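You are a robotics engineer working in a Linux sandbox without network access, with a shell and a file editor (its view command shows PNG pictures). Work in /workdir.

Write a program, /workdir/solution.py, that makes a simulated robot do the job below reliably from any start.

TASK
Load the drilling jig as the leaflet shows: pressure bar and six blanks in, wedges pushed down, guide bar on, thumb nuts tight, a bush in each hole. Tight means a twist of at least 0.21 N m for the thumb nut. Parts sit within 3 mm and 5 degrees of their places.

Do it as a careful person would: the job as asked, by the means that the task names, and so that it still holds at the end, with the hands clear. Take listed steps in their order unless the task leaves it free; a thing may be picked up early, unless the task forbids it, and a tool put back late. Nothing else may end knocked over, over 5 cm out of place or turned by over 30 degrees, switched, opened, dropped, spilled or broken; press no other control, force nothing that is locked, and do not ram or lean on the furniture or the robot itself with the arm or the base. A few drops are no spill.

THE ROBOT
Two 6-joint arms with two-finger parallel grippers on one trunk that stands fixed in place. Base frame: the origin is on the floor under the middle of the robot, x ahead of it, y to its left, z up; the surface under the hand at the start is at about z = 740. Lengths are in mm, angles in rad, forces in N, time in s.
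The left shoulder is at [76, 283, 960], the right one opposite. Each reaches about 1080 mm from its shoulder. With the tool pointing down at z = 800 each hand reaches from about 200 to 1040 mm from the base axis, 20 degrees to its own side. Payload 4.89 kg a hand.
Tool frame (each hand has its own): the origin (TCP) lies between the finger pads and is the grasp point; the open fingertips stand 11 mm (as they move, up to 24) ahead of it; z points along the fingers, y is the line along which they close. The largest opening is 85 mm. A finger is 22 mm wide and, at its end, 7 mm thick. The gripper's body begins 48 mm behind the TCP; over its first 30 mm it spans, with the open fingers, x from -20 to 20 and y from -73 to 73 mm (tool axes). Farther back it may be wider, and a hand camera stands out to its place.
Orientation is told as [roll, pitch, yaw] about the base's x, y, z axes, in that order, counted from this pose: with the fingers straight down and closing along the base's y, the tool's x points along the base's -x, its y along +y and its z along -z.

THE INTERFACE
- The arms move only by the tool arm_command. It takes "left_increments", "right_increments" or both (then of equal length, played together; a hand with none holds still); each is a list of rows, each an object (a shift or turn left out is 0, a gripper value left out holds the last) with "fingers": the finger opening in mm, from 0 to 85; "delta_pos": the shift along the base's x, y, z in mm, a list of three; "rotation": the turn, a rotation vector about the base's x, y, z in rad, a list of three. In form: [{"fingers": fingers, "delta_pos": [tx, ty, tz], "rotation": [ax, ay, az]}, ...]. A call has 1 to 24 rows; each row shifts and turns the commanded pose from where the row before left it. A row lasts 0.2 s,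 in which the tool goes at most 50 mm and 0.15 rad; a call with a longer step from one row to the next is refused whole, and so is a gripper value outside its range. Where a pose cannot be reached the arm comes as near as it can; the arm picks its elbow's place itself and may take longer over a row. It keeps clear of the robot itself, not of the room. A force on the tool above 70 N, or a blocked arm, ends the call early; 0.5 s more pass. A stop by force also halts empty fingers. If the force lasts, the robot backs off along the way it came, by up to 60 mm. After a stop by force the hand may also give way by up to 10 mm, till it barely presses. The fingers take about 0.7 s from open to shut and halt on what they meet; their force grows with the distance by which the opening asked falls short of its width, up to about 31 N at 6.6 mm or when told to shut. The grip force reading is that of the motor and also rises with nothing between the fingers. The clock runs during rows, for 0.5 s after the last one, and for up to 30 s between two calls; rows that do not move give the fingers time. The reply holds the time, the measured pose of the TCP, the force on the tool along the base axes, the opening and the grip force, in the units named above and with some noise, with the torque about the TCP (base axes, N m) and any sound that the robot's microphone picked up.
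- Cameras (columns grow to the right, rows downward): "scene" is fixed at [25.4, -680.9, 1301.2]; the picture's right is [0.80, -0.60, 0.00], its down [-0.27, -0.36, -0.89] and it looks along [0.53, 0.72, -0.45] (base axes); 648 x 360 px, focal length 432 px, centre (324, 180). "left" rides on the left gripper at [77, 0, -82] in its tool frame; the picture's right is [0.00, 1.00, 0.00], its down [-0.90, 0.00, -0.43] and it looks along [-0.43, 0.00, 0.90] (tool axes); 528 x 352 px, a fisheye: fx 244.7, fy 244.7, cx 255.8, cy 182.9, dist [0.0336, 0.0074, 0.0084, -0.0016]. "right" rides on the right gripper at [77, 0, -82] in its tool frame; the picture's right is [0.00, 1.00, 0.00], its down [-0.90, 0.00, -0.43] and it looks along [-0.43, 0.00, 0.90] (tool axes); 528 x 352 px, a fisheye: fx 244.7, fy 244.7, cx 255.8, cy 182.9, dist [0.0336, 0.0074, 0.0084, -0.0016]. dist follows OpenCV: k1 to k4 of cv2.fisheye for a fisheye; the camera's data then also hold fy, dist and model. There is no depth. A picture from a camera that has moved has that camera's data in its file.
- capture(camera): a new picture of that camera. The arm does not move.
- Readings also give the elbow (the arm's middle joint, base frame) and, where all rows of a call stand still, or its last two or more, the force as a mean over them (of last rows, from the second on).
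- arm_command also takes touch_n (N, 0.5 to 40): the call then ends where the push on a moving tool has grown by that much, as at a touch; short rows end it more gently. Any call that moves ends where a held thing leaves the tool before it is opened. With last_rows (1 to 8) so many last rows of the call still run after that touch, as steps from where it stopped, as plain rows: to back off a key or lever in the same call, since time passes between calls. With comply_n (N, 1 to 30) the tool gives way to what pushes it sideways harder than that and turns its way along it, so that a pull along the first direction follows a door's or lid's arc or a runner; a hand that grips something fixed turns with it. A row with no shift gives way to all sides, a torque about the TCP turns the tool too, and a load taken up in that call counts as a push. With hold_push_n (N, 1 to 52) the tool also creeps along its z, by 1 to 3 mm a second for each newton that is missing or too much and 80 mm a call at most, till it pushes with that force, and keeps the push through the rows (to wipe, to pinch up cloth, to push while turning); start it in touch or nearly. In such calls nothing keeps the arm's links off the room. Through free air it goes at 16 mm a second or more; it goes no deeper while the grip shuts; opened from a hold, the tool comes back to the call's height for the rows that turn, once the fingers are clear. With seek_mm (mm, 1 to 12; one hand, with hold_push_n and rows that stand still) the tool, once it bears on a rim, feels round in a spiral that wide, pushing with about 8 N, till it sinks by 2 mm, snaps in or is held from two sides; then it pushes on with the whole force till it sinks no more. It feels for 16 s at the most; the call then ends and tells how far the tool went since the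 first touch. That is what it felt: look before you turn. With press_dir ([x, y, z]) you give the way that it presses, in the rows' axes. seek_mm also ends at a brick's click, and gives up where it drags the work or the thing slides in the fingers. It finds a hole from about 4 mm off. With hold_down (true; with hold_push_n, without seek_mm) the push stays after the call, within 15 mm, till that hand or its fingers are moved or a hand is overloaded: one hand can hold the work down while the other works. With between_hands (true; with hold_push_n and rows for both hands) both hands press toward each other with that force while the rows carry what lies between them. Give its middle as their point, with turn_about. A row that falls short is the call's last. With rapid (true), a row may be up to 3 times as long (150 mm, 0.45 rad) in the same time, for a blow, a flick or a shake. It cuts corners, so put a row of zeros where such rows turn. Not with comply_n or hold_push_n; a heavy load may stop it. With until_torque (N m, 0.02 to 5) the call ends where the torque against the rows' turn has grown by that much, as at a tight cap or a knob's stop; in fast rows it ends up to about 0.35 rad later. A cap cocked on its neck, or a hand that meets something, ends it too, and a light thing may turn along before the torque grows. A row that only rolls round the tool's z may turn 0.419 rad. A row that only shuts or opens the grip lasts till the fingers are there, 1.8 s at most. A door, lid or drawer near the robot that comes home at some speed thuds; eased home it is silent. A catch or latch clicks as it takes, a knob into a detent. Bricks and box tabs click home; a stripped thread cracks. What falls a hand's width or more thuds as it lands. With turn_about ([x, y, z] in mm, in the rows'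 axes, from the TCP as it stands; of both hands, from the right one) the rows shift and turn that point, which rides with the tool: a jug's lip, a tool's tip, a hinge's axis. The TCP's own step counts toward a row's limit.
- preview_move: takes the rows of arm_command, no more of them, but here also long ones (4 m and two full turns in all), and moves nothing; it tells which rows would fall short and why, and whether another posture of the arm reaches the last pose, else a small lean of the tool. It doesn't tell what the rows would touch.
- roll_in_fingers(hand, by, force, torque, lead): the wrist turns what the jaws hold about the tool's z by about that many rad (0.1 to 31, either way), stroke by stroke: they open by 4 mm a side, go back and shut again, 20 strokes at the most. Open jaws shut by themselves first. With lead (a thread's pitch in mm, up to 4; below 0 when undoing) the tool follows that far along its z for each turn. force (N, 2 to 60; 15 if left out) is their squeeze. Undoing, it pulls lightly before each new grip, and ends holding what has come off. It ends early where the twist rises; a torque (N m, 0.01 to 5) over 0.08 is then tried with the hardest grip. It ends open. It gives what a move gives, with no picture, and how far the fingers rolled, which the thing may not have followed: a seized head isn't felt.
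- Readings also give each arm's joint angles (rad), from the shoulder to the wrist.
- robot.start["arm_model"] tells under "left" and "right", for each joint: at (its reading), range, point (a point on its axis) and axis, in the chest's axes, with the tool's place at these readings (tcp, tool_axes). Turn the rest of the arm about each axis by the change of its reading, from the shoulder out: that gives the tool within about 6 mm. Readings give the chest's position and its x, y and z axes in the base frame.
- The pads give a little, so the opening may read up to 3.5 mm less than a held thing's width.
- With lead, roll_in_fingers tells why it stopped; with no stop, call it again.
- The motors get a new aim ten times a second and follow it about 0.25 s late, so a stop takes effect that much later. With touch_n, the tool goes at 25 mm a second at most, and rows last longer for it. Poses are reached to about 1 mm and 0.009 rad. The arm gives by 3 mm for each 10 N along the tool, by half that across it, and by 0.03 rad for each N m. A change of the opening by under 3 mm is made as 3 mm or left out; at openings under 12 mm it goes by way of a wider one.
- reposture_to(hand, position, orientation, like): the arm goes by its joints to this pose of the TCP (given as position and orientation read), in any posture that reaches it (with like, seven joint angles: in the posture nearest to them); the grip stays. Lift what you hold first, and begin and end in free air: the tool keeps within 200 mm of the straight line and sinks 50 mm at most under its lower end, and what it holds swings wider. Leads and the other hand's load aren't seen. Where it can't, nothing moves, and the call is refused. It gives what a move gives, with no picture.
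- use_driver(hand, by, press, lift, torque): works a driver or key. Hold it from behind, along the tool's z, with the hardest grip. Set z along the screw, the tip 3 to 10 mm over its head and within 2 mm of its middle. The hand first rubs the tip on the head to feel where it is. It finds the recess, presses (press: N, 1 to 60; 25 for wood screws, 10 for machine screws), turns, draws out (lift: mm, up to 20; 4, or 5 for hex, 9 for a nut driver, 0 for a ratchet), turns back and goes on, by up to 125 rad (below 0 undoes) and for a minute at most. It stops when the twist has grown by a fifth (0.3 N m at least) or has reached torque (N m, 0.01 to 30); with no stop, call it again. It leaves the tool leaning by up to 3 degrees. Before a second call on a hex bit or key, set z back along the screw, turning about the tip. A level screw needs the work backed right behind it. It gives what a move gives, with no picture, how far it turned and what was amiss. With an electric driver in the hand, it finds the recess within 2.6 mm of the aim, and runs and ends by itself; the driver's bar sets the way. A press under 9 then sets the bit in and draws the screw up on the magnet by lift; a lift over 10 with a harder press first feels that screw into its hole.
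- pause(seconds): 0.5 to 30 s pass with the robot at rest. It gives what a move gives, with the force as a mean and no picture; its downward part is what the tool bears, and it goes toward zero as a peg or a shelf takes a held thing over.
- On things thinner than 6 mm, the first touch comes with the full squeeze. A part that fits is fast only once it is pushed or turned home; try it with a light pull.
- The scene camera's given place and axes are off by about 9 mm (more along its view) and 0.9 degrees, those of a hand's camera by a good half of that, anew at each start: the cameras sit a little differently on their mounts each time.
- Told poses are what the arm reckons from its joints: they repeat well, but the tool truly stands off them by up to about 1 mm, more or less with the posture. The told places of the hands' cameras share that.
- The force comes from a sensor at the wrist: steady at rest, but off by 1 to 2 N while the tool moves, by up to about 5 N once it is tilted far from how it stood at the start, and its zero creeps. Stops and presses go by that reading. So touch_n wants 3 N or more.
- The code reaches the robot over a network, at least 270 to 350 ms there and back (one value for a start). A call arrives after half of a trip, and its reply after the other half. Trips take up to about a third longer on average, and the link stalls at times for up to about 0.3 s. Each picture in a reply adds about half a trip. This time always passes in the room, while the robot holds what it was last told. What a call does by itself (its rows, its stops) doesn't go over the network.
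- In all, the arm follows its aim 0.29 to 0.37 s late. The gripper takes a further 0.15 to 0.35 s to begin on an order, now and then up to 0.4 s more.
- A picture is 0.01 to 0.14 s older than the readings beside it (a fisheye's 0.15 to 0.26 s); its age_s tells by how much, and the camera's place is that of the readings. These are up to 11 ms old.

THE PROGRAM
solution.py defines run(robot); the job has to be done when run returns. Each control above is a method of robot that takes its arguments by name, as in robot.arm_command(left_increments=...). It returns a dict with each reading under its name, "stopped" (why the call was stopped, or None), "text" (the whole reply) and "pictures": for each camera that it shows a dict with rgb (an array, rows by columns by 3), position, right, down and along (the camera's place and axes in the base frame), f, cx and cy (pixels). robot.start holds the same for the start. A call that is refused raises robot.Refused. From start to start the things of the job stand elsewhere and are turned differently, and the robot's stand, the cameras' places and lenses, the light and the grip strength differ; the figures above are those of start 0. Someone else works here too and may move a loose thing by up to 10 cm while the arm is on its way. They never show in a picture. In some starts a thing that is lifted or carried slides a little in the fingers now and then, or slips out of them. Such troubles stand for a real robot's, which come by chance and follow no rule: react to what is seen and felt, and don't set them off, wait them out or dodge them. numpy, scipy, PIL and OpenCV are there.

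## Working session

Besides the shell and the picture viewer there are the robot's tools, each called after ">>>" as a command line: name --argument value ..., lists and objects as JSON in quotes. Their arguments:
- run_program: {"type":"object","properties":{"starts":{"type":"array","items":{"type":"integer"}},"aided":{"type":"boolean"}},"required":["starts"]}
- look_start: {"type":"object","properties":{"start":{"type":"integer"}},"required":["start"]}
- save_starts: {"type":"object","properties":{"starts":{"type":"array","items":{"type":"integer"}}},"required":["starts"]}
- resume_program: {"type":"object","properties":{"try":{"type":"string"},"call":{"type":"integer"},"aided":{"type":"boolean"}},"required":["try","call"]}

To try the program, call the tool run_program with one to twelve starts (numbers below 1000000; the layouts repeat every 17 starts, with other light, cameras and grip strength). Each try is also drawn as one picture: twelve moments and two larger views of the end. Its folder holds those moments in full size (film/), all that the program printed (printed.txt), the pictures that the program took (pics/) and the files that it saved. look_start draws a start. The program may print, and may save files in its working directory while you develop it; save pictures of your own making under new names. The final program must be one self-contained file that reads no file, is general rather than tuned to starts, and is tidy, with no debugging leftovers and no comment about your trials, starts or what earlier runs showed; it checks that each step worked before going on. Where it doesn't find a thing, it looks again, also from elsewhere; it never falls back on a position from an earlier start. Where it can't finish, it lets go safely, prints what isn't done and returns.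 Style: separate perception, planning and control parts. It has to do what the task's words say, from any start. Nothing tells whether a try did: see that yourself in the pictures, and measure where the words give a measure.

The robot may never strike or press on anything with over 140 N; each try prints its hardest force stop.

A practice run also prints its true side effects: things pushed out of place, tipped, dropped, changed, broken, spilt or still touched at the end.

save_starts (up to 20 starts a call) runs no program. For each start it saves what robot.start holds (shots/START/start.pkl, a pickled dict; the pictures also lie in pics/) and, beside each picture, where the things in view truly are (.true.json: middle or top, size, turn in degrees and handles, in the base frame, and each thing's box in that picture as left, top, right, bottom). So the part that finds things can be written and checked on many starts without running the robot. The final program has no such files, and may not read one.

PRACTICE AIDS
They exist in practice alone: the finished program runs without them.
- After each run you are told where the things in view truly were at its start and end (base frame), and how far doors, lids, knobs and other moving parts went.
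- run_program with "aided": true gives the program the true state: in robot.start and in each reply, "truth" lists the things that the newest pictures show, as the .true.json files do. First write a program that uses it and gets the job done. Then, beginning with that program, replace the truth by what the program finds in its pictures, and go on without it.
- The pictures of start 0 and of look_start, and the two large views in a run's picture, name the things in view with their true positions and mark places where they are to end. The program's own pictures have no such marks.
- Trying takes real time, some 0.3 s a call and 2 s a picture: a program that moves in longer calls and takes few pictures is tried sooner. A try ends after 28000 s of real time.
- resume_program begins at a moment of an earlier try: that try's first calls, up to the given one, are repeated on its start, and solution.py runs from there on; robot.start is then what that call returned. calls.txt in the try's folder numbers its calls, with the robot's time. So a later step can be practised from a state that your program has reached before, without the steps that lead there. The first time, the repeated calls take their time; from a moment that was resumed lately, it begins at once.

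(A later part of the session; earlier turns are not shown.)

View /workdir/v/a.png

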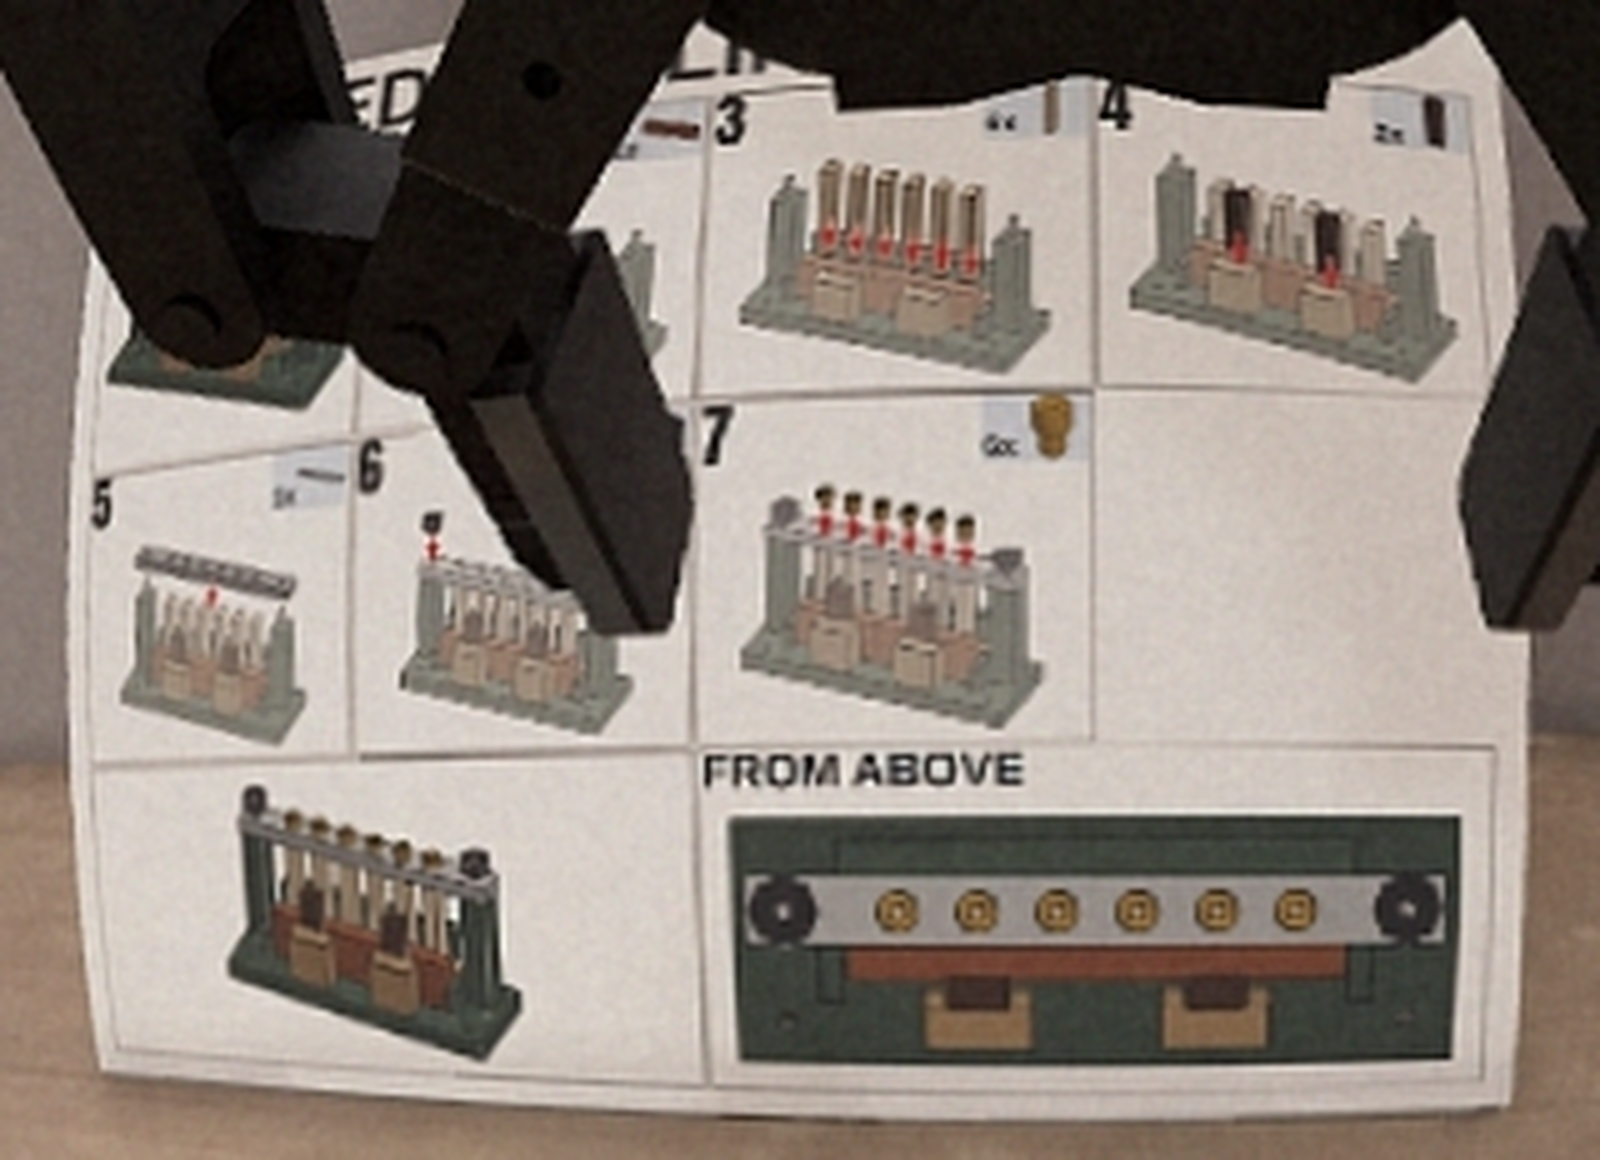

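View /workdir/v/b.png

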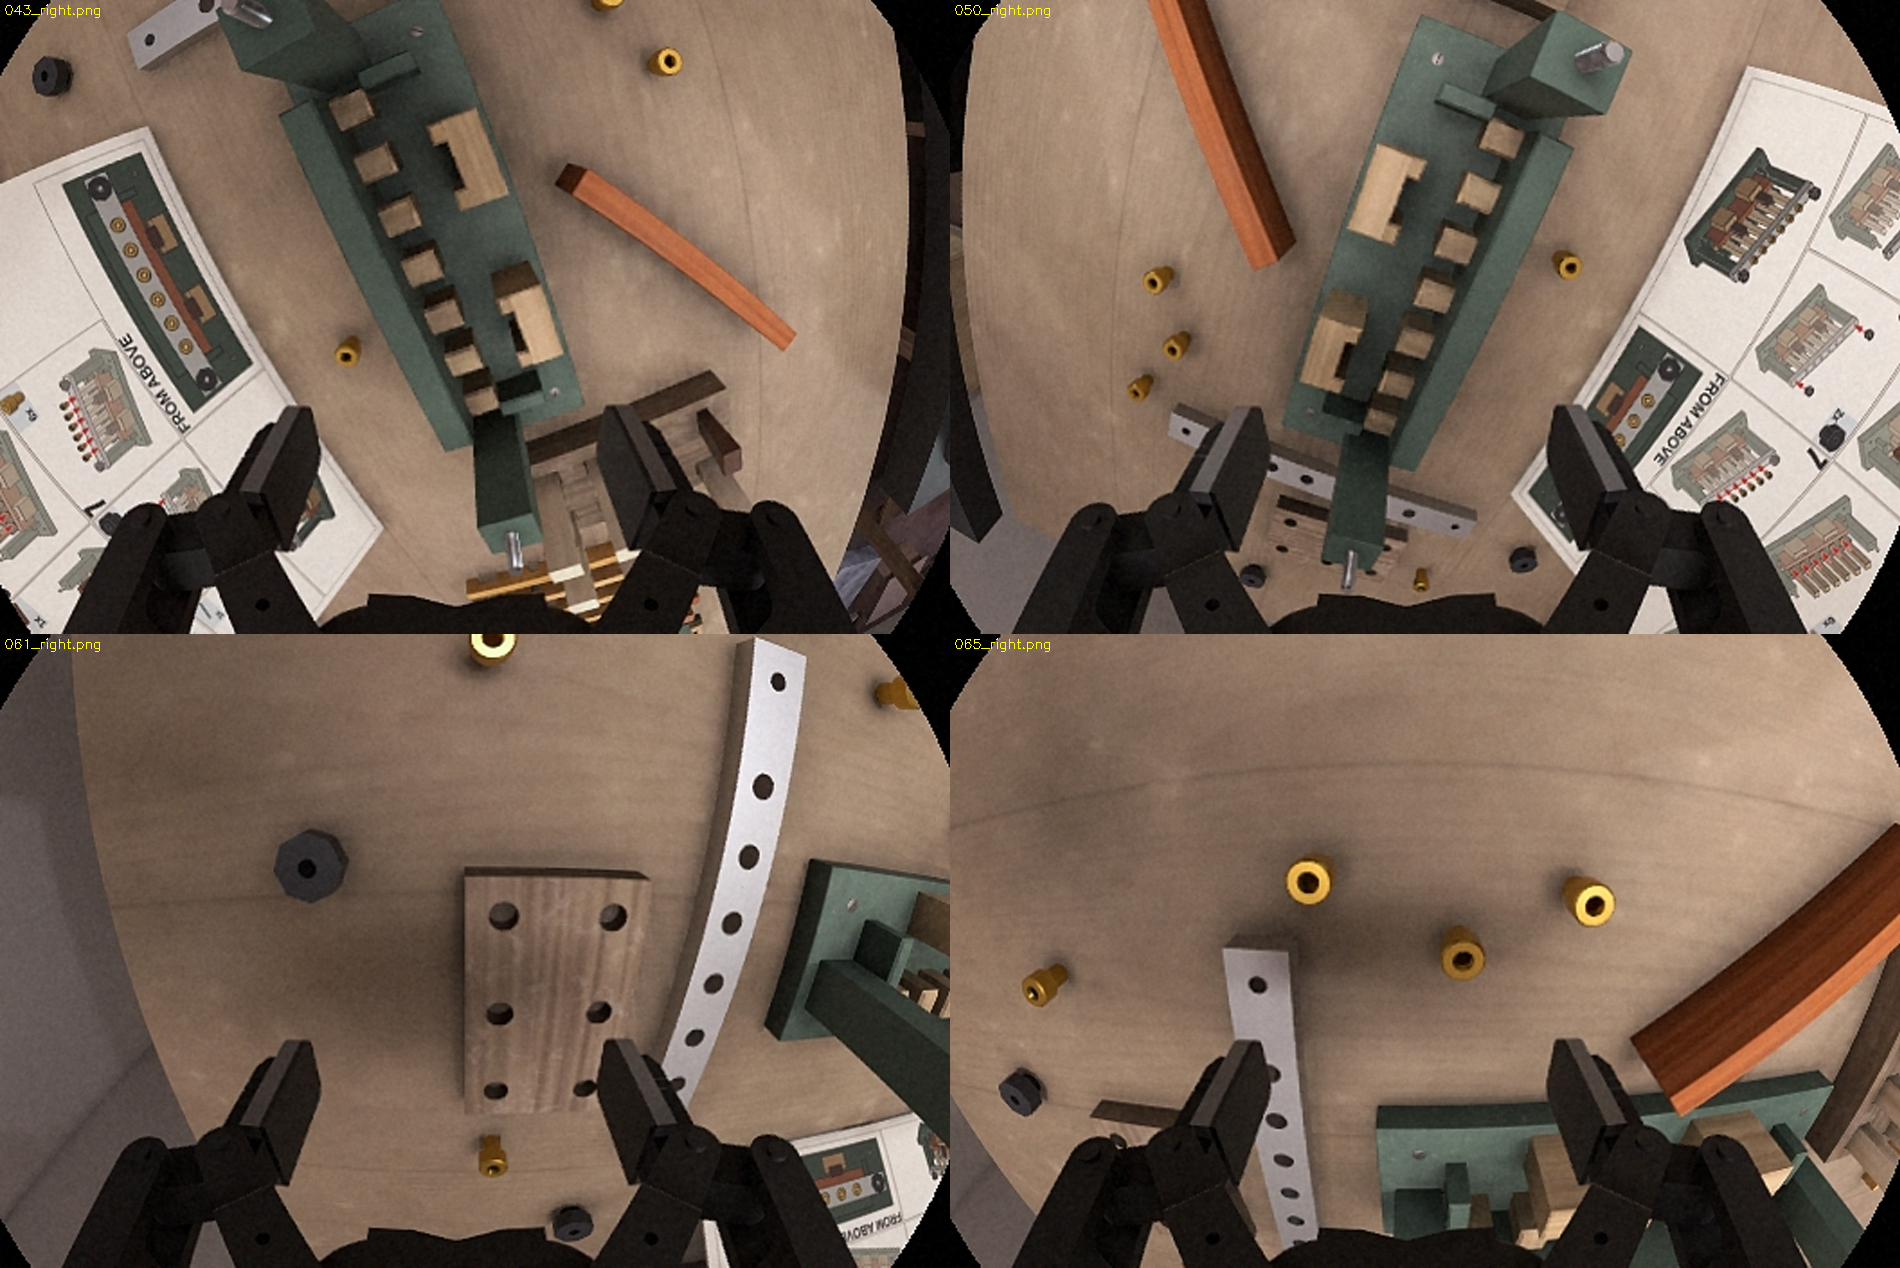

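```bash
cd /workdir; python3 - <<'E'
import pickle,numpy as np
from scipy.spatial.transform import Rotation as Rot
np.set_printoptions(precision=4,suppress=True,linewidth=200)
R0=np.diag([-1.,1.,-1.])
def rpy(r=0,p=0,y=0): return Rot.from_euler('xyz',[r,p,y]).as_matrix()@R0
L=pickle.load(open('runs/003_start0/log.pkl','rb'))
for l in L:
    p=l['reply']['pictures']['right']; s=l['state']
    Rt=rpy(*s['right_orientation']); pt=np.array(s['right_position'])
    Rc=np.array([p['right'],p['down'],p['along']]).T
    print(Rt.T@(p['position']-pt), Rot.from_matrix(Rt.T@Rc).as_rotvec(), p['age_s'], [ (t['name'],t['centre']) for t in l['reply']['truth'] if t['name'] not in('slat blank','drill bush','clamping wedge','guide bar','pressure bar')] if isinstance(l['reply']['truth'],list) else l['reply']['truth'].keys())
print()
for k in range(17):
    s=pickle.load(open(f'shots/{k}/start.pkl','rb'))
    for h in ['right','left']:
        p=s['pictures'][h]
        Rt=rpy(*s[h+'_orientation']); pt=np.array(s[h+'_position'])
        Rc=np.array([p['right'],p['down'],p['along']]).T
        print(k,h,pt,Rt.T@(p['position']-pt), (Rt.T@Rc)[:,2],(Rt.T@Rc)[:,0],p['f'],p['fy'],p['cx'],p['cy'],p['dist'],p['rgb'].shape)
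E
```

```text
[ 77.063   -1.1258 -81.4422] [-0.3514 -0.3494  1.5435] 0.228 []
[ 77.0632  -1.3262 -81.5414] [-0.3518 -0.3493  1.5437] 0.219 []
[ 76.7992  -0.2918 -80.9007] [-0.3501 -0.3513  1.5419] 0.211 []
[ 76.7365  -0.2475 -81.2559] [-0.3464 -0.3521  1.5417] 0.212 []
[ 76.3025  -0.8883 -81.3958] [-0.3496 -0.3489  1.5435] 0.228 []
[ 76.6729  -0.1943 -81.3767] [-0.3452 -0.3522  1.5444] 0.21 []
[ 76.7227  -0.432  -81.105 ] [-0.3441 -0.3497  1.5401] 0.223 []
[ 76.5829   0.0063 -81.1303] [-0.3495 -0.3532  1.5406] 0.214 []
[ 76.7628  -0.2744 -81.4084] [-0.3452 -0.353   1.542 ] 0.229 []
[ 77.1038  -0.6398 -81.5543] [-0.3496 -0.349   1.5416] 0.231 []
[ 76.8237  -0.6112 -81.598 ] [-0.3481 -0.3504  1.5413] 0.224 []
[ 76.889   -0.444  -81.3236] [-0.3494 -0.3499  1.542 ] 0.207 []
[ 76.9416  -0.0273 -81.6474] [-0.3456 -0.3485  1.5451] 0.203 []
[ 76.763   -0.3814 -81.4463] [-0.3474 -0.3521  1.5415] 0.223 []
[ 76.6187  -0.4437 -81.5458] [-0.3519 -0.3507  1.5406] 0.209 []
[ 76.4579  -0.1016 -81.7014] [-0.3473 -0.3516  1.5446] 0.214 []
[ 76.601    0.2876 -81.6007] [-0.3433 -0.3526  1.5419] 0.208 []
[ 76.7357   0.6094 -81.4558] [-0.345  -0.3529  1.5419] 0.201 []
[ 76.6555  -0.6809 -81.6275] [-0.3489 -0.3473  1.5431] 0.228 []

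0 right [ 516.7 -216.9 1133.2] [ 76.8  -0.1 -81.5] [-0.4304 -0.0025  0.9026] [-0.001   1.      0.0023] 244.7 244.7 255.8 182.9 [ 0.0336  0.0074  0.0084 -0.0016] (352, 528, 3)
0 left [ 635.1  352.1 1123.7] [ 76.5   0.3 -81.5] [-0.4308 -0.0032  0.9024] [-0.0011  1.      0.0031] 244.7 244.7 255.8 182.9 [ 0.0336  0.0074  0.0084 -0.0016] (352, 528, 3)
1 right [ 628.9 -227.9 1092.5] [ 77.1   0.1 -81.5] [-0.4296 -0.0018  0.9031] [-0.0015  1.      0.0013] 244.7 244.7 255.8 182.9 [ 0.0336  0.0074  0.0084 -0.0016] (352, 528, 3)
1 left [ 530.6  181.  1088.4] [ 76.5998  -0.1532 -81.5   ] [-0.4306 -0.0008  0.9025] [-0.0003  1.      0.0008] 244.7 244.7 255.8 182.9 [ 0.0336  0.0074  0.0084 -0.0016] (352, 528, 3)
2 right [ 574.2 -494.1 1127.9] [ 76.6  -0.1 -81.4] [-0.4305  0.0004  0.9025] [0.0016 1.     0.0004] 244.7 244.7 255.8 182.9 [ 0.0336  0.0074  0.0084 -0.0016] (352, 528, 3)
2 left [ 545.2  130.3 1138.3] [ 77.   -0.1 -81.6] [-0.4308  0.0002  0.9024] [0.0019 1.     0.0007] 244.7 244.7 255.8 182.9 [ 0.0336  0.0074  0.0084 -0.0016] (352, 528, 3)
3 right [ 520.6 -207.1 1099. ] [ 77.      -0.2368 -81.6006] [-0.4301 -0.0011  0.9028] [-0.0026  1.     -0.0001] 244.7 244.7 255.8 182.9 [ 0.0336  0.0074  0.0084 -0.0016] (352, 528, 3)
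3 left [ 538.8  155.1 1152.7] [ 77.1   0.  -81.6] [-0.4304  0.0006  0.9027] [-0.0015  1.     -0.0014] 244.7 244.7 255.8 182.9 [ 0.0336  0.0074  0.0084 -0.0016] (352, 528, 3)
4 right [ 487.4 -276.7 1079.3] [ 77.3  -0.3 -81. ] [-0.4308  0.0013  0.9024] [-0.0003  1.     -0.0016] 244.7 244.7 255.8 182.9 [ 0.0336  0.0074  0.0084 -0.0016] (352, 528, 3)
4 left [ 572.9  217.4 1141.3] [ 77.0372  -0.1    -81.4542] [-0.4303  0.001   0.9027] [ 0.0006  1.     -0.0008] 244.7 244.7 255.8 182.9 [ 0.0336  0.0074  0.0084 -0.0016] (352, 528, 3)
5 right [ 589.6 -164.7 1097.1] [ 77.1992   0.2916 -81.4007] [-0.431   0.0006  0.9023] [ 0.001   1.     -0.0002] 244.7 244.7 255.8 182.9 [ 0.0336  0.0074  0.0084 -0.0016] (352, 528, 3)
5 left [ 479.5  290.1 1137.5] [ 76.7998  -0.1536 -81.3   ] [-0.4304  0.001   0.9027] [ 0.0019  1.     -0.0001] 244.7 244.7 255.8 182.9 [ 0.0336  0.0074  0.0084 -0.0016] (352, 528, 3)
6 right [ 536.1 -161.4 1058. ] [ 76.8     -0.4184 -81.6005] [-0.4299 -0.0008  0.9029] [-0.0008  1.      0.0005] 244.7 244.7 255.8 182.9 [ 0.0336  0.0074  0.0084 -0.0016] (352, 528, 3)
6 left [ 567.8  251.1 1065.5] [ 77.2  -0.1 -81.6] [-0.4297 -0.001   0.903 ] [-0.0016  1.      0.0003] 244.7 244.7 255.8 182.9 [ 0.0336  0.0074  0.0084 -0.0016] (352, 528, 3)
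7 right [ 645.6 -202.5 1082. ] [ 77.3  -0.2 -81.3] [-0.4321  0.0011  0.9018] [ 0.0015  1.     -0.0005] 244.7 244.7 255.8 182.9 [ 0.0336  0.0074  0.0084 -0.0016] (352, 528, 3)
7 left [ 510.2  232.  1101.5] [ 76.7997  -0.2304 -81.7   ] [-0.4317  0.001   0.902 ] [ 0.002   1.     -0.0002] 244.7 244.7 255.8 182.9 [ 0.0336  0.0074  0.0084 -0.0016] (352, 528, 3)
8 right [ 522.  -202.6 1104.2] [ 77.137   -0.0369 -81.5547] [-0.4307 -0.0002  0.9026] [0.0003 1.     0.0003] 244.7 244.7 255.8 182.9 [ 0.0336  0.0074  0.0084 -0.0016] (352, 528, 3)
8 left [ 516.7  305.4 1057.2] [ 76.8   0.  -81.4] [-0.4316 -0.0003  0.902 ] [0.0001 1.     0.0004] 244.7 244.7 255.8 182.9 [ 0.0336  0.0074  0.0084 -0.0016] (352, 528, 3)
9 right [ 571.3 -218.4 1155.6] [ 77.2   0.1 -81.3] [-0.4308  0.0009  0.9024] [-0.0008  1.     -0.0013] 244.7 244.7 255.8 182.9 [ 0.0336  0.0074  0.0084 -0.0016] (352, 528, 3)
9 left [ 500.7  252.2 1137. ] [ 77.1  -0.5 -81.5] [-0.4319  0.0008  0.9019] [-0.0001  1.     -0.001 ] 244.7 244.7 255.8 182.9 [ 0.0336  0.0074  0.0084 -0.0016] (352, 528, 3)
10 right [ 493.8 -265.2 1157.1] [ 77.3   0.  -81.5] [-0.4297 -0.0008  0.903 ] [0.     1.     0.0009] 244.7 244.7 255.8 182.9 [ 0.0336  0.0074  0.0084 -0.0016] (352, 528, 3)
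10 left [ 633.   271.1 1079. ] [ 77.1  -0.2 -81.7] [-0.4307 -0.0002  0.9025] [0.0006 1.     0.0004] 244.7 244.7 255.8 182.9 [ 0.0336  0.0074  0.0084 -0.0016] (352, 528, 3)
11 right [ 588.2 -165.1 1082.4] [ 76.8  -0.3 -81.4] [-0.4302  0.0017  0.9027] [ 0.0007  1.     -0.0016] 244.7 244.7 255.8 182.9 [ 0.0336  0.0074  0.0084 -0.0016] (352, 528, 3)
11 left [ 584.6  266.7 1136.5] [ 76.7   0.1 -81.5] [-0.431   0.0007  0.9024] [ 0.0005  1.     -0.0005] 244.7 244.7 255.8 182.9 [ 0.0336  0.0074  0.0084 -0.0016] (352, 528, 3)
12 right [ 529.4 -184.2 1063.3] [ 76.6002  -0.0468 -81.5   ] [-0.4301 -0.0013  0.9028] [-0.0012  1.      0.0008] 244.7 244.7 255.8 182.9 [ 0.0336  0.0074  0.0084 -0.0016] (352, 528, 3)
12 left [ 607.2  216.9 1131.6] [ 76.9   0.4 -81.7] [-0.4297 -0.0018  0.9029] [-0.0013  1.      0.0013] 244.7 244.7 255.8 182.9 [ 0.0336  0.0074  0.0084 -0.0016] (352, 528, 3)
13 right [ 564.3 -188.2 1081.4] [ 77.2   0.3 -81.6] [-0.4303 -0.0012  0.9026] [0.0001 1.     0.0012] 244.7 244.7 255.8 182.9 [ 0.0336  0.0074  0.0084 -0.0016] (352, 528, 3)
13 left [ 494.7  263.4 1145.1] [ 76.9639   0.0464 -81.7462] [-0.4295 -0.0008  0.903 ] [0.0007 1.     0.0012] 244.7 244.7 255.8 182.9 [ 0.0336  0.0074  0.0084 -0.0016] (352, 528, 3)
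14 right [ 499.6 -254.4 1157.6] [ 76.6  -0.1 -81.4] [-0.4294 -0.0016  0.9031] [-0.0018  1.      0.001 ] 244.7 244.7 255.8 182.9 [ 0.0336  0.0074  0.0084 -0.0016] (352, 528, 3)
14 left [ 546.9  120.6 1086.3] [ 76.7      0.0632 -81.6   ] [-0.4294 -0.0019  0.9031] [-0.0027  1.      0.0008] 244.7 244.7 255.8 182.9 [ 0.0336  0.0074  0.0084 -0.0016] (352, 528, 3)
15 right [ 538.4 -275.7 1111.5] [ 76.6   0.6 -81.3] [-0.4306  0.0005  0.9026] [ 0.0005  1.     -0.0003] 244.7 244.7 255.8 182.9 [ 0.0336  0.0074  0.0084 -0.0016] (352, 528, 3)
15 left [ 645.5  265.7 1101.1] [ 76.8   0.  -81.7] [-0.4305  0.      0.9026] [0.0003 1.     0.0001] 244.7 244.7 255.8 182.9 [ 0.0336  0.0074  0.0084 -0.0016] (352, 528, 3)
16 right [ 540.6 -147.9 1144. ] [ 77.1  -0.2 -81.3] [-0.4294  0.      0.9031] [-0.0003  1.     -0.0002] 244.7 244.7 255.8 182.9 [ 0.0336  0.0074  0.0084 -0.0016] (352, 528, 3)
16 left [ 536.2  310.8 1059.2] [ 76.8998  -0.2769 -81.5   ] [-0.4302  0.0003  0.9028] [0.0007 1.     0.    ] 244.7 244.7 255.8 182.9 [ 0.0336  0.0074  0.0084 -0.0016] (352, 528, 3)
```

```bash
cd /workdir/dev; cat > meas.py <<'E'
"""Development tool: measure shapes by fitting edges in many views."""
import numpy as np, cv2, pickle, json
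from scipy.spatial.transform import Rotation as Rot
from scipy.optimize import least_squares
from scipy.ndimage import map_coordinates
np.set_printoptions(precision=3,suppress=True,linewidth=200)
R0=np.diag([-1.,1.,-1.])
def rpy(r=0,p=0,y=0): return Rot.from_euler('xyz',[r,p,y]).as_matrix()@R0
def rv(w): return Rot.from_rotvec(w).as_matrix()
def rz(a): c,s=np.cos(a),np.sin(a); return np.array([[c,-s,0],[s,c,0],[0,0,1.]])
class V:
    def __init__(s,pic):
        s.rgb=pic['rgb']; s.img=cv2.GaussianBlur(np.sqrt(s.rgb.astype(np.float32)/255)*0+s.rgb.astype(np.float32),(0,0),0.6)
        R=np.array([pic['right'],pic['down'],pic['along']]).T
        u,_,vt=np.linalg.svd(R); s.R=u@vt; s.p=np.array(pic['position'],float)
        s.f=pic['f']; s.c=np.array([pic['cx'],pic['cy']])-0.5; s.k=np.array(pic.get('dist',[0,0,0,0])); s.fish='dist' in pic
    def pose(s,d): return s.R@rv(d[3:]), s.p+s.R@d[:3]
    def proj(s,P,d=np.zeros(6),intr=(0,0,0)):
        R,p=s.pose(d); q=(P-p)@R
        r=np.hypot(q[:,0],q[:,1])+1e-9; t=np.arctan2(r,q[:,2]); t2=t*t
        td=t*(1+t2*(s.k[0]+t2*(s.k[1]+t2*(s.k[2]+t2*s.k[3])))) if s.fish else np.tan(t)
        return q[:,:2]*((s.f+intr[0])*td/r)[:,None]+s.c+np.array(intr[1:])
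    def ray(s,uv,d=np.zeros(6)):
        x=(np.atleast_2d(uv)-s.c)/s.f; td=np.hypot(*x.T)+1e-12; t=td.copy()
        for _ in range(8):
            t2=t*t; t=td/(1+t2*(s.k[0]+t2*(s.k[1]+t2*(s.k[2]+t2*s.k[3]))))
        q=np.c_[x*(np.sin(t)/td)[:,None],np.cos(t)]
        R,p=s.pose(d); return p,q@R.T
def tri(obs,d=np.zeros(6)):
    A=np.zeros((3,3));b=np.zeros(3)
    for v,uv in obs:
        p,r=v.ray(np.array(uv,float),d); M=np.eye(3)-np.outer(r[0],r[0]); A+=M;b+=M@p
    return np.linalg.solve(A,b)
def rect(x0,x1,y0,y1,z): return np.array([[x0,y0,z],[x1,y0,z],[x1,y1,z],[x0,y1,z]],float)
def box(x0,x1,y0,y1,z0,z1): return (rect(min(x0,x1),max(x0,x1),y0,y1,z0),rect(min(x0,x1),max(x0,x1),y0,y1,z1),'flat')
def ring(x,y,r,z,n=24,a0=0): a=a0+np.arange(n)*2*np.pi/n; return np.c_[x+r*np.cos(a),y+r*np.sin(a),np.full(n,z)]
def cyl(x,y,r,z0,z1,r1=None,n=32): return (ring(x,y,r,z0,n),ring(x,y,r if r1 is None else r1,z1,n),'round')
def mark(x,y,r,z): return (ring(x,y,r,z-0.01,24),ring(x,y,r,z+0.01,24),'mark')
def verts(parts): return np.vstack([np.vstack(p[:2]) for p in parts])
def topo(parts):
    planes=[];starts=[];E=[];o=0
    for b,t,kind in parts:
        n=len(b); f0=len(planes); starts.append(f0); c=(b.mean(0)+t.mean(0))/2
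        def pl(P):
            m=P.mean(0); nn=np.cross(P-m,np.roll(P,-1,0)-m).sum(0); nn/=np.linalg.norm(nn)+1e-12
            if nn@(m-c)<0: nn=-nn
            return np.r_[nn,nn@m]
        planes+= [pl(b),pl(t)]+[pl(np.array([b[i],b[(i+1)%n],t[(i+1)%n],t[i]])) for i in range(n)]
        for i in range(n):
            j=(i+1)%n
            if kind!='mark': E.append((o+i,o+j,f0,f0+2+i,0)); E.append((o+i,o+n+i,f0+2+i,f0+2+(i-1)%n,kind=='round'))
            E.append((o+n+i,o+n+j,f0+1,f0+2+i if kind!='mark' else f0+1,0))
        o+=2*n
    return np.array(planes),np.array(starts),np.array(E,int)
def hidden(P,C,planes,starts,eps=0.15):
    a=planes[:,:3]@C-planes[:,3]+eps; b=P@planes[:,:3].T-planes[:,3]+eps
    with np.errstate(divide='ignore',invalid='ignore'): t=a/(a-b)
    lo=np.where((a>0),np.where(b>0,9,t),0); hi=np.where((b>0)&(a<=0),t,1)
    return (np.maximum.reduceat(lo,starts,1)<np.minimum.reduceat(hi,starts,1)).any(1)
def gripper(w,m=0):
    y=37-(42.7-w/2); dz=np.sqrt(57.49**2-y*y)-44; h=w/2; P=[]
    for s in(-1,1):
        def bx(x,y0,y1,z0,z1): return box(-x-m,x+m,min(s*y0,s*y1)-m,max(s*y0,s*y1)+m,z0-m,z1+m)
        P+=[bx(11,h,h+8,-27+dz,11+dz),bx(14,h,h+32,-48+dz,-25+dz),bx(20,5,max(h+32,66),-90,-45+dz)]
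    return P
CAMR=np.array([[0,1,0],[-0.9026,0,-0.4305],[-0.4305,0,0.9026]]).T; CAMP=np.array([76.9,0,-81.5])
def samples(v,parts,d,step=3.0,w=85,extra=()):
    planes,starts,E=topo(parts); X=verts(parts); R,C=v.pose(d)
    front=planes[:,:3]@C-planes[:,3]>0
    fa,fb=front[E[:,2]],front[E[:,3]]
    E=E[np.where(E[:,4]==1,fa^fb,fa|fb)]
    L=np.linalg.norm(v.proj(X[E[:,0]],d)-v.proj(X[E[:,1]],d),axis=1)
    n=np.clip(np.floor(L/step+np.random.RandomState(0).rand(len(L))),0,150).astype(int)
    ei=np.repeat(np.arange(len(E)),n); t=np.concatenate([(np.arange(k)+.5)/k for k in n if k])
    ia,ib=E[ei,0],E[ei,1]; P=X[ia]+(X[ib]-X[ia])*t[:,None]
    ok=~hidden(P,C,planes,starts)
    if len(extra): ok&=~hidden(P,C,*topo(extra)[:2])
    if w is not None:
        Rt=v.R@CAMR.T; pt=v.p-Rt@CAMP
        g=topo(gripper(w,4)); ok&=~hidden((P-pt)@Rt,(C-pt)@Rt,g[0],g[1])
    uv=v.proj(P,d); H,W=v.img.shape[:2]
    ok&=(uv[:,0]>6)&(uv[:,0]<W-7)&(uv[:,1]>6)&(uv[:,1]<H-7)&(np.linalg.norm(uv-v.c,axis=1)<262)&(((P-C)@R)[:,2]>10)
    ia,ib,t,P,uv=ia[ok],ib[ok],t[ok],P[ok],uv[ok]
    T=v.proj(P+(X[ib]-X[ia])*1e-3,d)-uv; T/=np.linalg.norm(T,axis=1)[:,None]+1e-12
    return ia,ib,t,uv,np.c_[-T[:,1],T[:,0]]
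def search(v,uv,N,rng,thr=3):
    s=np.arange(-rng-1,rng+1.01,0.5); T=np.c_[N[:,1],-N[:,0]]
    Q=(uv[:,None,None]+N[:,None,None]*s[None,:,None,None]+T[:,None,None]*np.array([-1,0,1.])[None,None,:,None]).astype(np.float32)
    pr=cv2.remap(v.img,Q[...,0].reshape(len(uv),-1),Q[...,1].reshape(len(uv),-1),cv2.INTER_CUBIC).reshape(len(uv),len(s),3,3).mean(2)
    g=np.linalg.norm(pr[:,2:]-pr[:,:-2],axis=2)/np.sqrt(3); s=s[1:-1]
    pk=(g[:,1:-1]>=g[:,:-2])&(g[:,1:-1]>g[:,2:])
    sc=pk*np.minimum(g[:,1:-1],25)**0.5*np.exp(-0.5*(s[1:-1]/(rng*0.7))**2)*(g[:,1:-1]>thr)
    k=sc.argmax(1)+1; i=np.arange(len(uv)); a,b,c=g[i,k-1],g[i,k],g[i,k+1]
    off=s[k]+0.25*(a-c)/np.minimum(a-2*b+c,-1e-6)
    return off,np.where(sc.max(1)>0,b,0)
def draw(v,parts,d,out=None,S=3,w=85,rng=None,crop=None):
    im=cv2.resize(v.rgb[...,::-1],None,fx=S,fy=S,interpolation=cv2.INTER_CUBIC)
    ia,ib,t,uv,N=samples(v,parts,d,1.2,w)
    for q in (uv+.5)*S-.5: im[int(round(q[1])),int(round(q[0]))]=(255,0,255)
    if crop: im=im[crop[1]*S:crop[3]*S,crop[0]*S:crop[2]*S]
    if out: cv2.imwrite(out,im)
    return im
def fit(views,model,par,free,deltas,rngs=(6,4,3,2,2,1.5),prior=None,w=85,verbose=True):
    """par: dict; deltas(par,i)-> 6-vector for view i"""
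    par=dict(par)
    for rng in rngs:
        parts=model(par); obs=[]
        for i,v in enumerate(views):
            ia,ib,t,uv,N=samples(v,parts,deltas(par,i),w=w[i] if isinstance(w,list) else w)
            if len(uv)==0: continue
            off,g=search(v,uv,N,rng); k=g>0
            obs.append((i,ia[k],ib[k],t[k,None],(uv+N*off[:,None])[k],N[k],np.minimum(g[k]/12,1)))
        def res(x):
            p=dict(par);p.update(zip(free,x)); X=verts(model(p))
            r=[((views[i].proj(X[ia]+(X[ib]-X[ia])*t,deltas(p,i),(p.get('df',0),p.get('dcx',0),p.get('dcy',0)))-q)*N).sum(1)*wt for i,ia,ib,t,q,N,wt in obs]
            return np.concatenate(r)
        x=np.array([par[k] for k in free],float)
        for it in range(3):
            r=res(x); J=np.array([(res(x+1e-4*e)-r)/1e-4 for e in np.eye(len(x))]).T
            sg=max(rng/5,0.3); W=1/(1+(r/sg)**2)
            H=J.T@(J*W[:,None])+np.eye(len(x))*0.05; g=J.T@(W*r)
            if prior:
                for j,k in enumerate(free):
                    if k in prior: H[j,j]+=1/prior[k][1]**2; g[j]+=(x[j]-prior[k][0])/prior[k][1]**2
            x=x-np.linalg.solve(H,g)
        par.update(zip(free,x)); r=res(x)
        if verbose: print('rng',rng,'n',len(r),'mad',np.median(abs(r)).round(3))
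    par['_sd']=dict(zip(free,np.sqrt(np.diag(np.linalg.inv(H)))*0.5)); par['_mad']=np.median(abs(r))
    return par
def loadrun(run,hand=None):
    import glob,os
    out={}
    for f in sorted(glob.glob(f'/workdir/runs/{run}/pics/*.json')):
        if f.endswith('true.json'): continue
        n=os.path.basename(f)[:-5]
        if hand and hand not in n: continue
        p=json.load(open(f)); p['rgb']=cv2.imread(f[:-5]+'.png')[...,::-1].copy(); out[n]=V(p)
    return out
E
cat > t1.py <<'E'
from meas import *
v=loadrun('003_start0','right')
def q(n,x,y,ox,oy): return (v[n+'_right'],((x-ox+.5)/1.8-.5,(y-oy+.5)/1.8-.5))
A=lambda x,y:q('010',x,y,0,0);B=lambda x,y:q('017',x,y,950,0);C=lambda x,y:q('054',x,y,950,634);D=lambda x,y:q('043',x,y,0,0);E=lambda x,y:q('050',x,y,950,0)
pts={'base front R top':[A(305,157),B(1188,194),C(1162,880),E(1284,415)],
'base front L top':[A(760,173),B(1606,189),C(1632,877),D(583,403),E(1421,15)],
'stud L top':[A(870,355),B(1699,291),C(1750,1044),D(517,566),E(1613,53)],
'stud R top':[A(260,366),B(1090,296),C(1036,1044),E(1347,584)],
'post L front inner top':[A(826,302),B(1646,255),C(1690,991)],
'post L front outer top':[A(859,304),B(1690,258),C(1737,989)],
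'post L back inner top':[A(812,358),B(1646,321),C(1681,1065)],
'wall R back top':[A(367,337),B(1210,334),C(1186,1057),D(279,117)],
'wall L back top':[A(731,334),B(1578,332),C(1601,1055),D(446,449),E(1572,147)],
'blk R front outer':[A(428,167),B(1268,184),C(1246,881),D(475,109)],
'blk R front inner':[A(520,167),B(1346,180),C(1337,878),D(510,195)],
'blk R back outer':[A(429,218),B(1268,231),C(1246,932),D(430,127)],
'tooth mid':[A(556,271),B(1394,281),C(1392,990),D(422,266),E(1434,294)],
'tooth R':[A(387,270),B(1240,283),C(1222,990),D(351,108)],
'stopR front':[A(366,198),B(1224,223),C(1200,918),D(413,60)]}
for k,o in pts.items(): print(k,tri(o))
E
python3 t1.py
```

```text
base front R top [ 573.592 -141.192  744.853]
base front L top [573.703 168.747 760.517]
stud L top [637.659 148.057 901.244]
stud R top [ 639.723 -112.924  898.827]
post L front inner top [624.522 138.434 872.267]
post L front outer top [624.437 163.148 873.226]
post L back inner top [654.927 138.888 873.851]
wall R back top [668.907 -87.755 821.895]
wall L back top [667.936 125.836 818.725]
blk R front outer [581.478 -53.522 808.534]
blk R front inner [580.988  -7.211 807.141]
blk R back outer [607.322 -53.752 807.749]
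tooth mid [640.537  18.429 787.313]
tooth R [641.399 -80.258 787.384]
stopR front [600.434 -91.277 785.921]
```

```bash
cd /workdir/dev; cat > jigm.py <<'E'
from meas import *
J0=dict(jx=639,jy=18,ja=-np.pi/2*100,jz=740,
 bx=160,bf=-66,bb=40,bh=16, px0=120,px1=150,pf=-15,pb=15,ph=136,sx=135,sr=4,sh=166,
 wx=110,wf=11.5,wb=29,wh=76, pitch=35,tw=9,tf=-8,th=40,tc=2,tt=42,
 ex0=109,ex1=119,ef=-40,eh=41, kx=52,kw=24,kf=-59,kb=-33,kh=62,kn=14,kt=-42,kl=-36,sy=0)
def jig_local(p):
    g=type('o',(),p); P=[box(-g.bx,g.bx,g.bf,g.bb,0,g.bh),box(-g.wx,g.wx,g.wf,g.wb,g.bh,g.wh)]
    for s in(-1,1):
        P+=[box(s*g.px0,s*g.px1,g.pf,g.pb,g.bh,g.ph),cyl(s*g.sx,g.sy,g.sr,g.ph,g.sh),box(s*g.ex0,s*g.ex1,g.ef,g.pf,g.bh,g.eh)]
        x=s*g.kx
        P+=[box(x-g.kw,x-g.kn,g.kf,g.kb,g.bh,g.kh),box(x+g.kn,x+g.kw,g.kf,g.kb,g.bh,g.kh),(rect(x-g.kn,x+g.kn,g.kf,g.kl,g.bh),rect(x-g.kn,x+g.kn,g.kf,g.kt,g.kh),'flat')]
    for i in range(-3,4):
        x=i*g.pitch
        P+=[box(x-g.tw,x+g.tw,g.tf,g.wf,g.bh,g.th),(rect(x-g.tw,x+g.tw,g.tf,g.wf,g.th),rect(x-g.tw+g.tc,x+g.tw-g.tc,g.tf,g.wf,g.tt),'flat')]
    return P
def place(P,x,y,z,a):
    R=rz(a); o=np.array([x,y,z]); return [(b@R.T+o,t@R.T+o,k) for b,t,k in P]
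def jig(p): return place(jig_local(p),p['jx'],p['jy'],p['jz'],p['ja']/100)
HE=['hx','hy','hz','ha','hb','hc']
def he(p,i=0): return np.array([p[k] for k in HE])*[1,1,1,.01,.01,.01]
E
cat > t2.py <<'E'
from jigm import *
v=loadrun('003_start0','right')
# feature bundle adjustment for the mount
sift=cv2.SIFT_create(contrastThreshold=0.01)
names=list(v)[2:]
F={}
for n in names:
    g=cv2.cvtColor(cv2.resize(v[n].rgb,None,fx=2,fy=2,interpolation=cv2.INTER_CUBIC),cv2.COLOR_RGB2GRAY)
    k,d=sift.detectAndCompute(g,((cv2.erode(g,np.ones((9,9)))>25)*255).astype(np.uint8)); F[n]=((np.array([a.pt for a in k])-0.25+.5)/2-.5,d)
M=[]
for i,a in enumerate(names):
    for b in names[i+1:]:
        m=cv2.BFMatcher().knnMatch(F[a][1],F[b][1],k=2); m=[x for x,y in m if x.distance<0.7*y.distance]
        if len(m)>10: M.append((a,b,F[a][0][[x.queryIdx for x in m]],F[b][0][[x.trainIdx for x in m]]))
def res(x):
    d=x*[1,1,1,.01,.01,.01];o=[]
    for a,b,ua,ub in M:
        pa,ra=v[a].ray(ua,d);pb,rb=v[b].ray(ub,d); t=pb-pa; t/=np.linalg.norm(t)
        na=np.cross(t,ra); nb=np.cross(t,rb)
        o.append(244*(na*rb).sum(1)/np.sqrt((na**2).sum(1)+(nb**2).sum(1)))
    return np.concatenate(o)
s=least_squares(res,np.zeros(6),loss='cauchy',f_scale=1);s=least_squares(res,s.x,loss='cauchy',f_scale=.4)
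print(len(s.fun),s.x,np.median(abs(res(np.zeros(6)))),np.median(abs(s.fun)))
p=dict(J0);p.update(zip(HE,s.x))
pickle.dump(p,open('p0.pkl','wb'))
ims=[draw(v[n+'_right'],jig(p),he(p),S=2) for n in['010','017','043','054']]
cv2.imwrite('../v/a.png',np.vstack([np.hstack(ims[:2]),np.hstack(ims[2:])]))
E
python3 t2.py
```

```text
23421 [ 1.278 -0.545 -9.349  0.239 -0.279  0.656] 5.717754266323906 5.589465162188787
```

View /workdir/v/a.png

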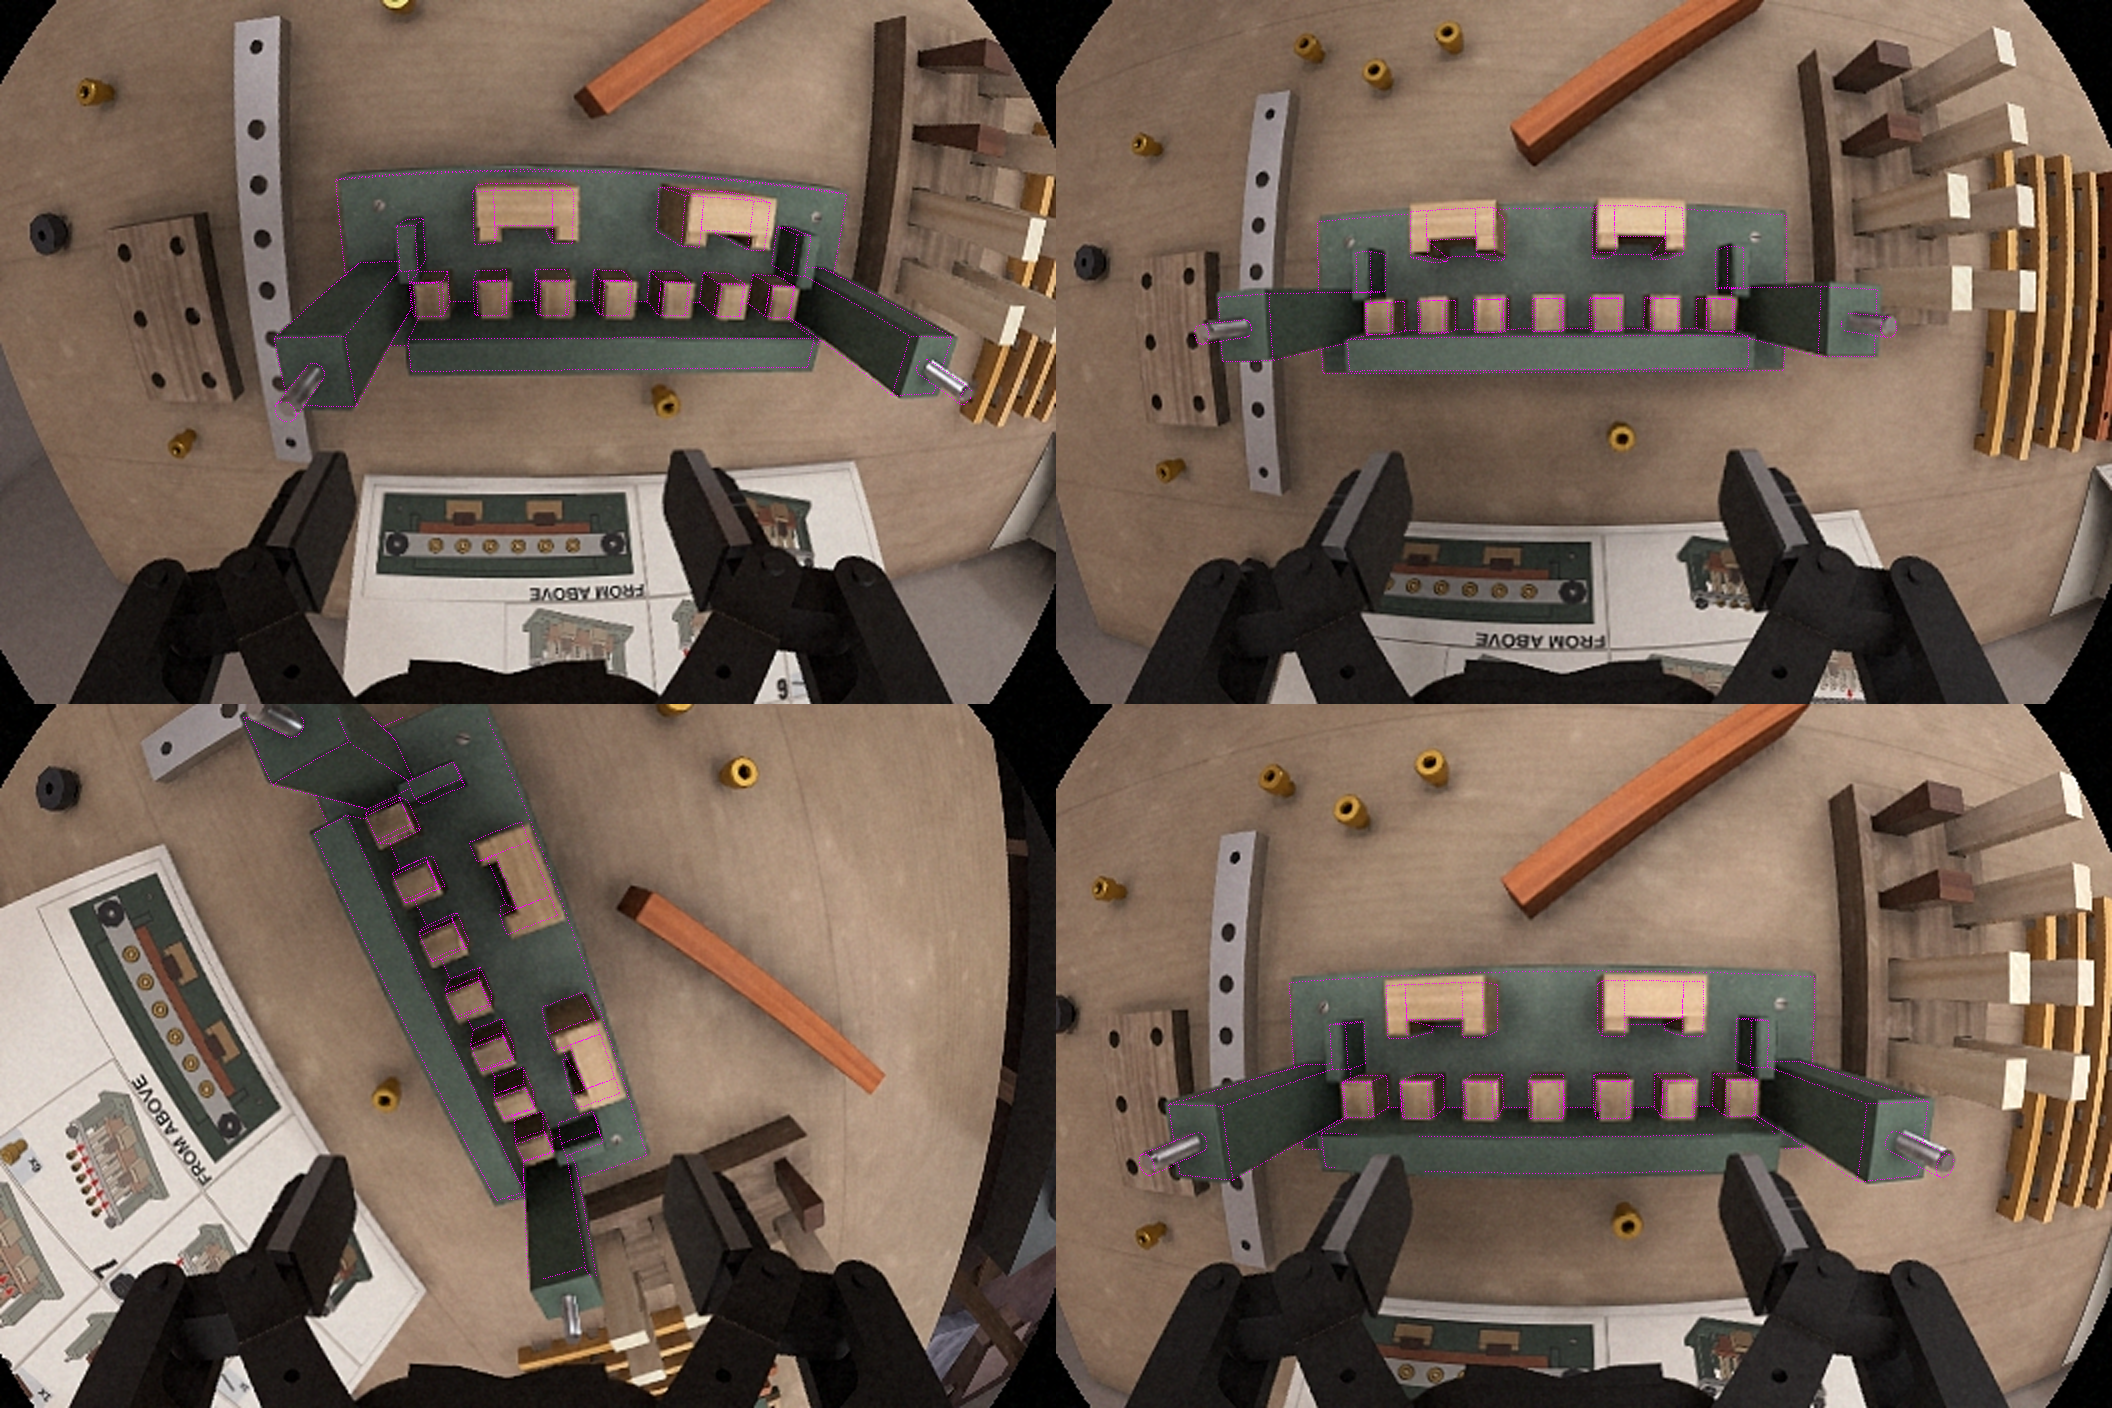

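```bash
cd /workdir/dev; cat > t3.py <<'E'
from jigm import *
v=loadrun('003_start0','right')
p=pickle.load(open('p0.pkl','rb'))
names=[n+'_right' for n in['003','007','010','014','017','021','025','028','032','043','047','050','054','058','061','065']]
vs=[v[n] for n in names]
p=fit(vs,jig,p,['jx','jy','jz','ja']+HE,he,rngs=(4,3))
free=[k for k in p if k[0]!='_' and k not in('jz','tc','sy')]
p['jz']=740
p=fit(vs,jig,p,free,he,rngs=(3,2,2,1.5,1.5))
for k in free: print(k,round(p[k],2),end='; ')
pickle.dump(p,open('p1.pkl','wb'))
ims=[draw(v[n+'_right'],jig(p),he(p),S=2) for n in['010','017','043','054']]
cv2.imwrite('../v/a.png',np.vstack([np.hstack(ims[:2]),np.hstack(ims[2:])]))
print()
for n in names:
    q=fit([v[n]],jig,p,HE,he,rngs=(2,1.5,1.5),verbose=False); print(n,(he(q)-he(p))*[1,1,1,1000,1000,1000],q['_mad'].round(3))
E
time python3 t3.py
```

```text
rng 4 n 16966 mad 0.761
rng 3 n 16983 mad 0.641
rng 3 n 16000 mad 0.367
rng 2 n 17354 mad 0.242
rng 2 n 17724 mad 0.218
rng 1.5 n 16955 mad 0.202
rng 1.5 n 16889 mad 0.199
jx 638.27; jy 19.1; ja -157.04; bx 157.68; bf -68.28; bb 39.13; bh 20.05; px0 121.37; px1 148.7; pf -16.16; pb 15.47; ph 140.13; sx 135.3; sr 3.97; sh 164.74; wx 112.09; wf 11.35; wb 31.47; wh 78.47; pitch 34.03; tw 9.26; tf -9.21; th 47.89; tt 50.07; ex0 108.53; ex1 119.46; ef -41.05; eh 48.54; kx 50.91; kw 23.87; kf -60.92; kb -34.31; kh 68.82; kn 13.0; kt -41.2; kl -41.14; hx 1.03; hy -0.12; hz -9.57; ha 0.36; hb -0.11; hc 0.64; 
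003_right [ 0.286  0.668 -0.124  1.469 -0.043 -0.884] 0.201
007_right [-0.762 -0.702  0.066 -3.032  1.93   0.663] 0.222
010_right [-0.455 -0.063  0.236 -0.636  1.646 -0.194] 0.18
014_right [-0.324 -0.695 -0.081 -2.69   0.751  0.222] 0.231
017_right [-0.459 -0.031 -0.28  -0.395  1.283 -1.26 ] 0.212
021_right [-0.502  0.532 -0.168  2.233  2.149  1.546] 0.158
025_right [-0.443  0.161  0.008  0.505  0.735  1.694] 0.121
028_right [-0.224  0.112 -0.024  0.542  0.835  1.11 ] 0.114
032_right [-0.056  0.183  0.32   1.569 -0.726  0.771] 0.128
043_right [-0.112 -0.656 -0.321 -2.842  0.691 -1.03 ] 0.147
047_right [-0.322  0.153  0.043  0.557  1.005 -0.267] 0.189
050_right [-0.185 -0.011  0.498  0.476  1.465 -1.435] 0.159
054_right [-0.167 -0.183  0.162 -0.735  0.792 -0.327] 0.183
058_right [ 0.032  0.755 -0.02   2.493 -0.347 -1.15 ] 0.156
061_right [ 0.137  1.797 -2.473  5.027 -7.148 -4.755] 0.165
065_right [ 2.87  10.377 -7.96  52.935 -9.605  3.97 ] 0.154
real	0m7.424s
user	0m13.740s
sys	0m0.302s
```

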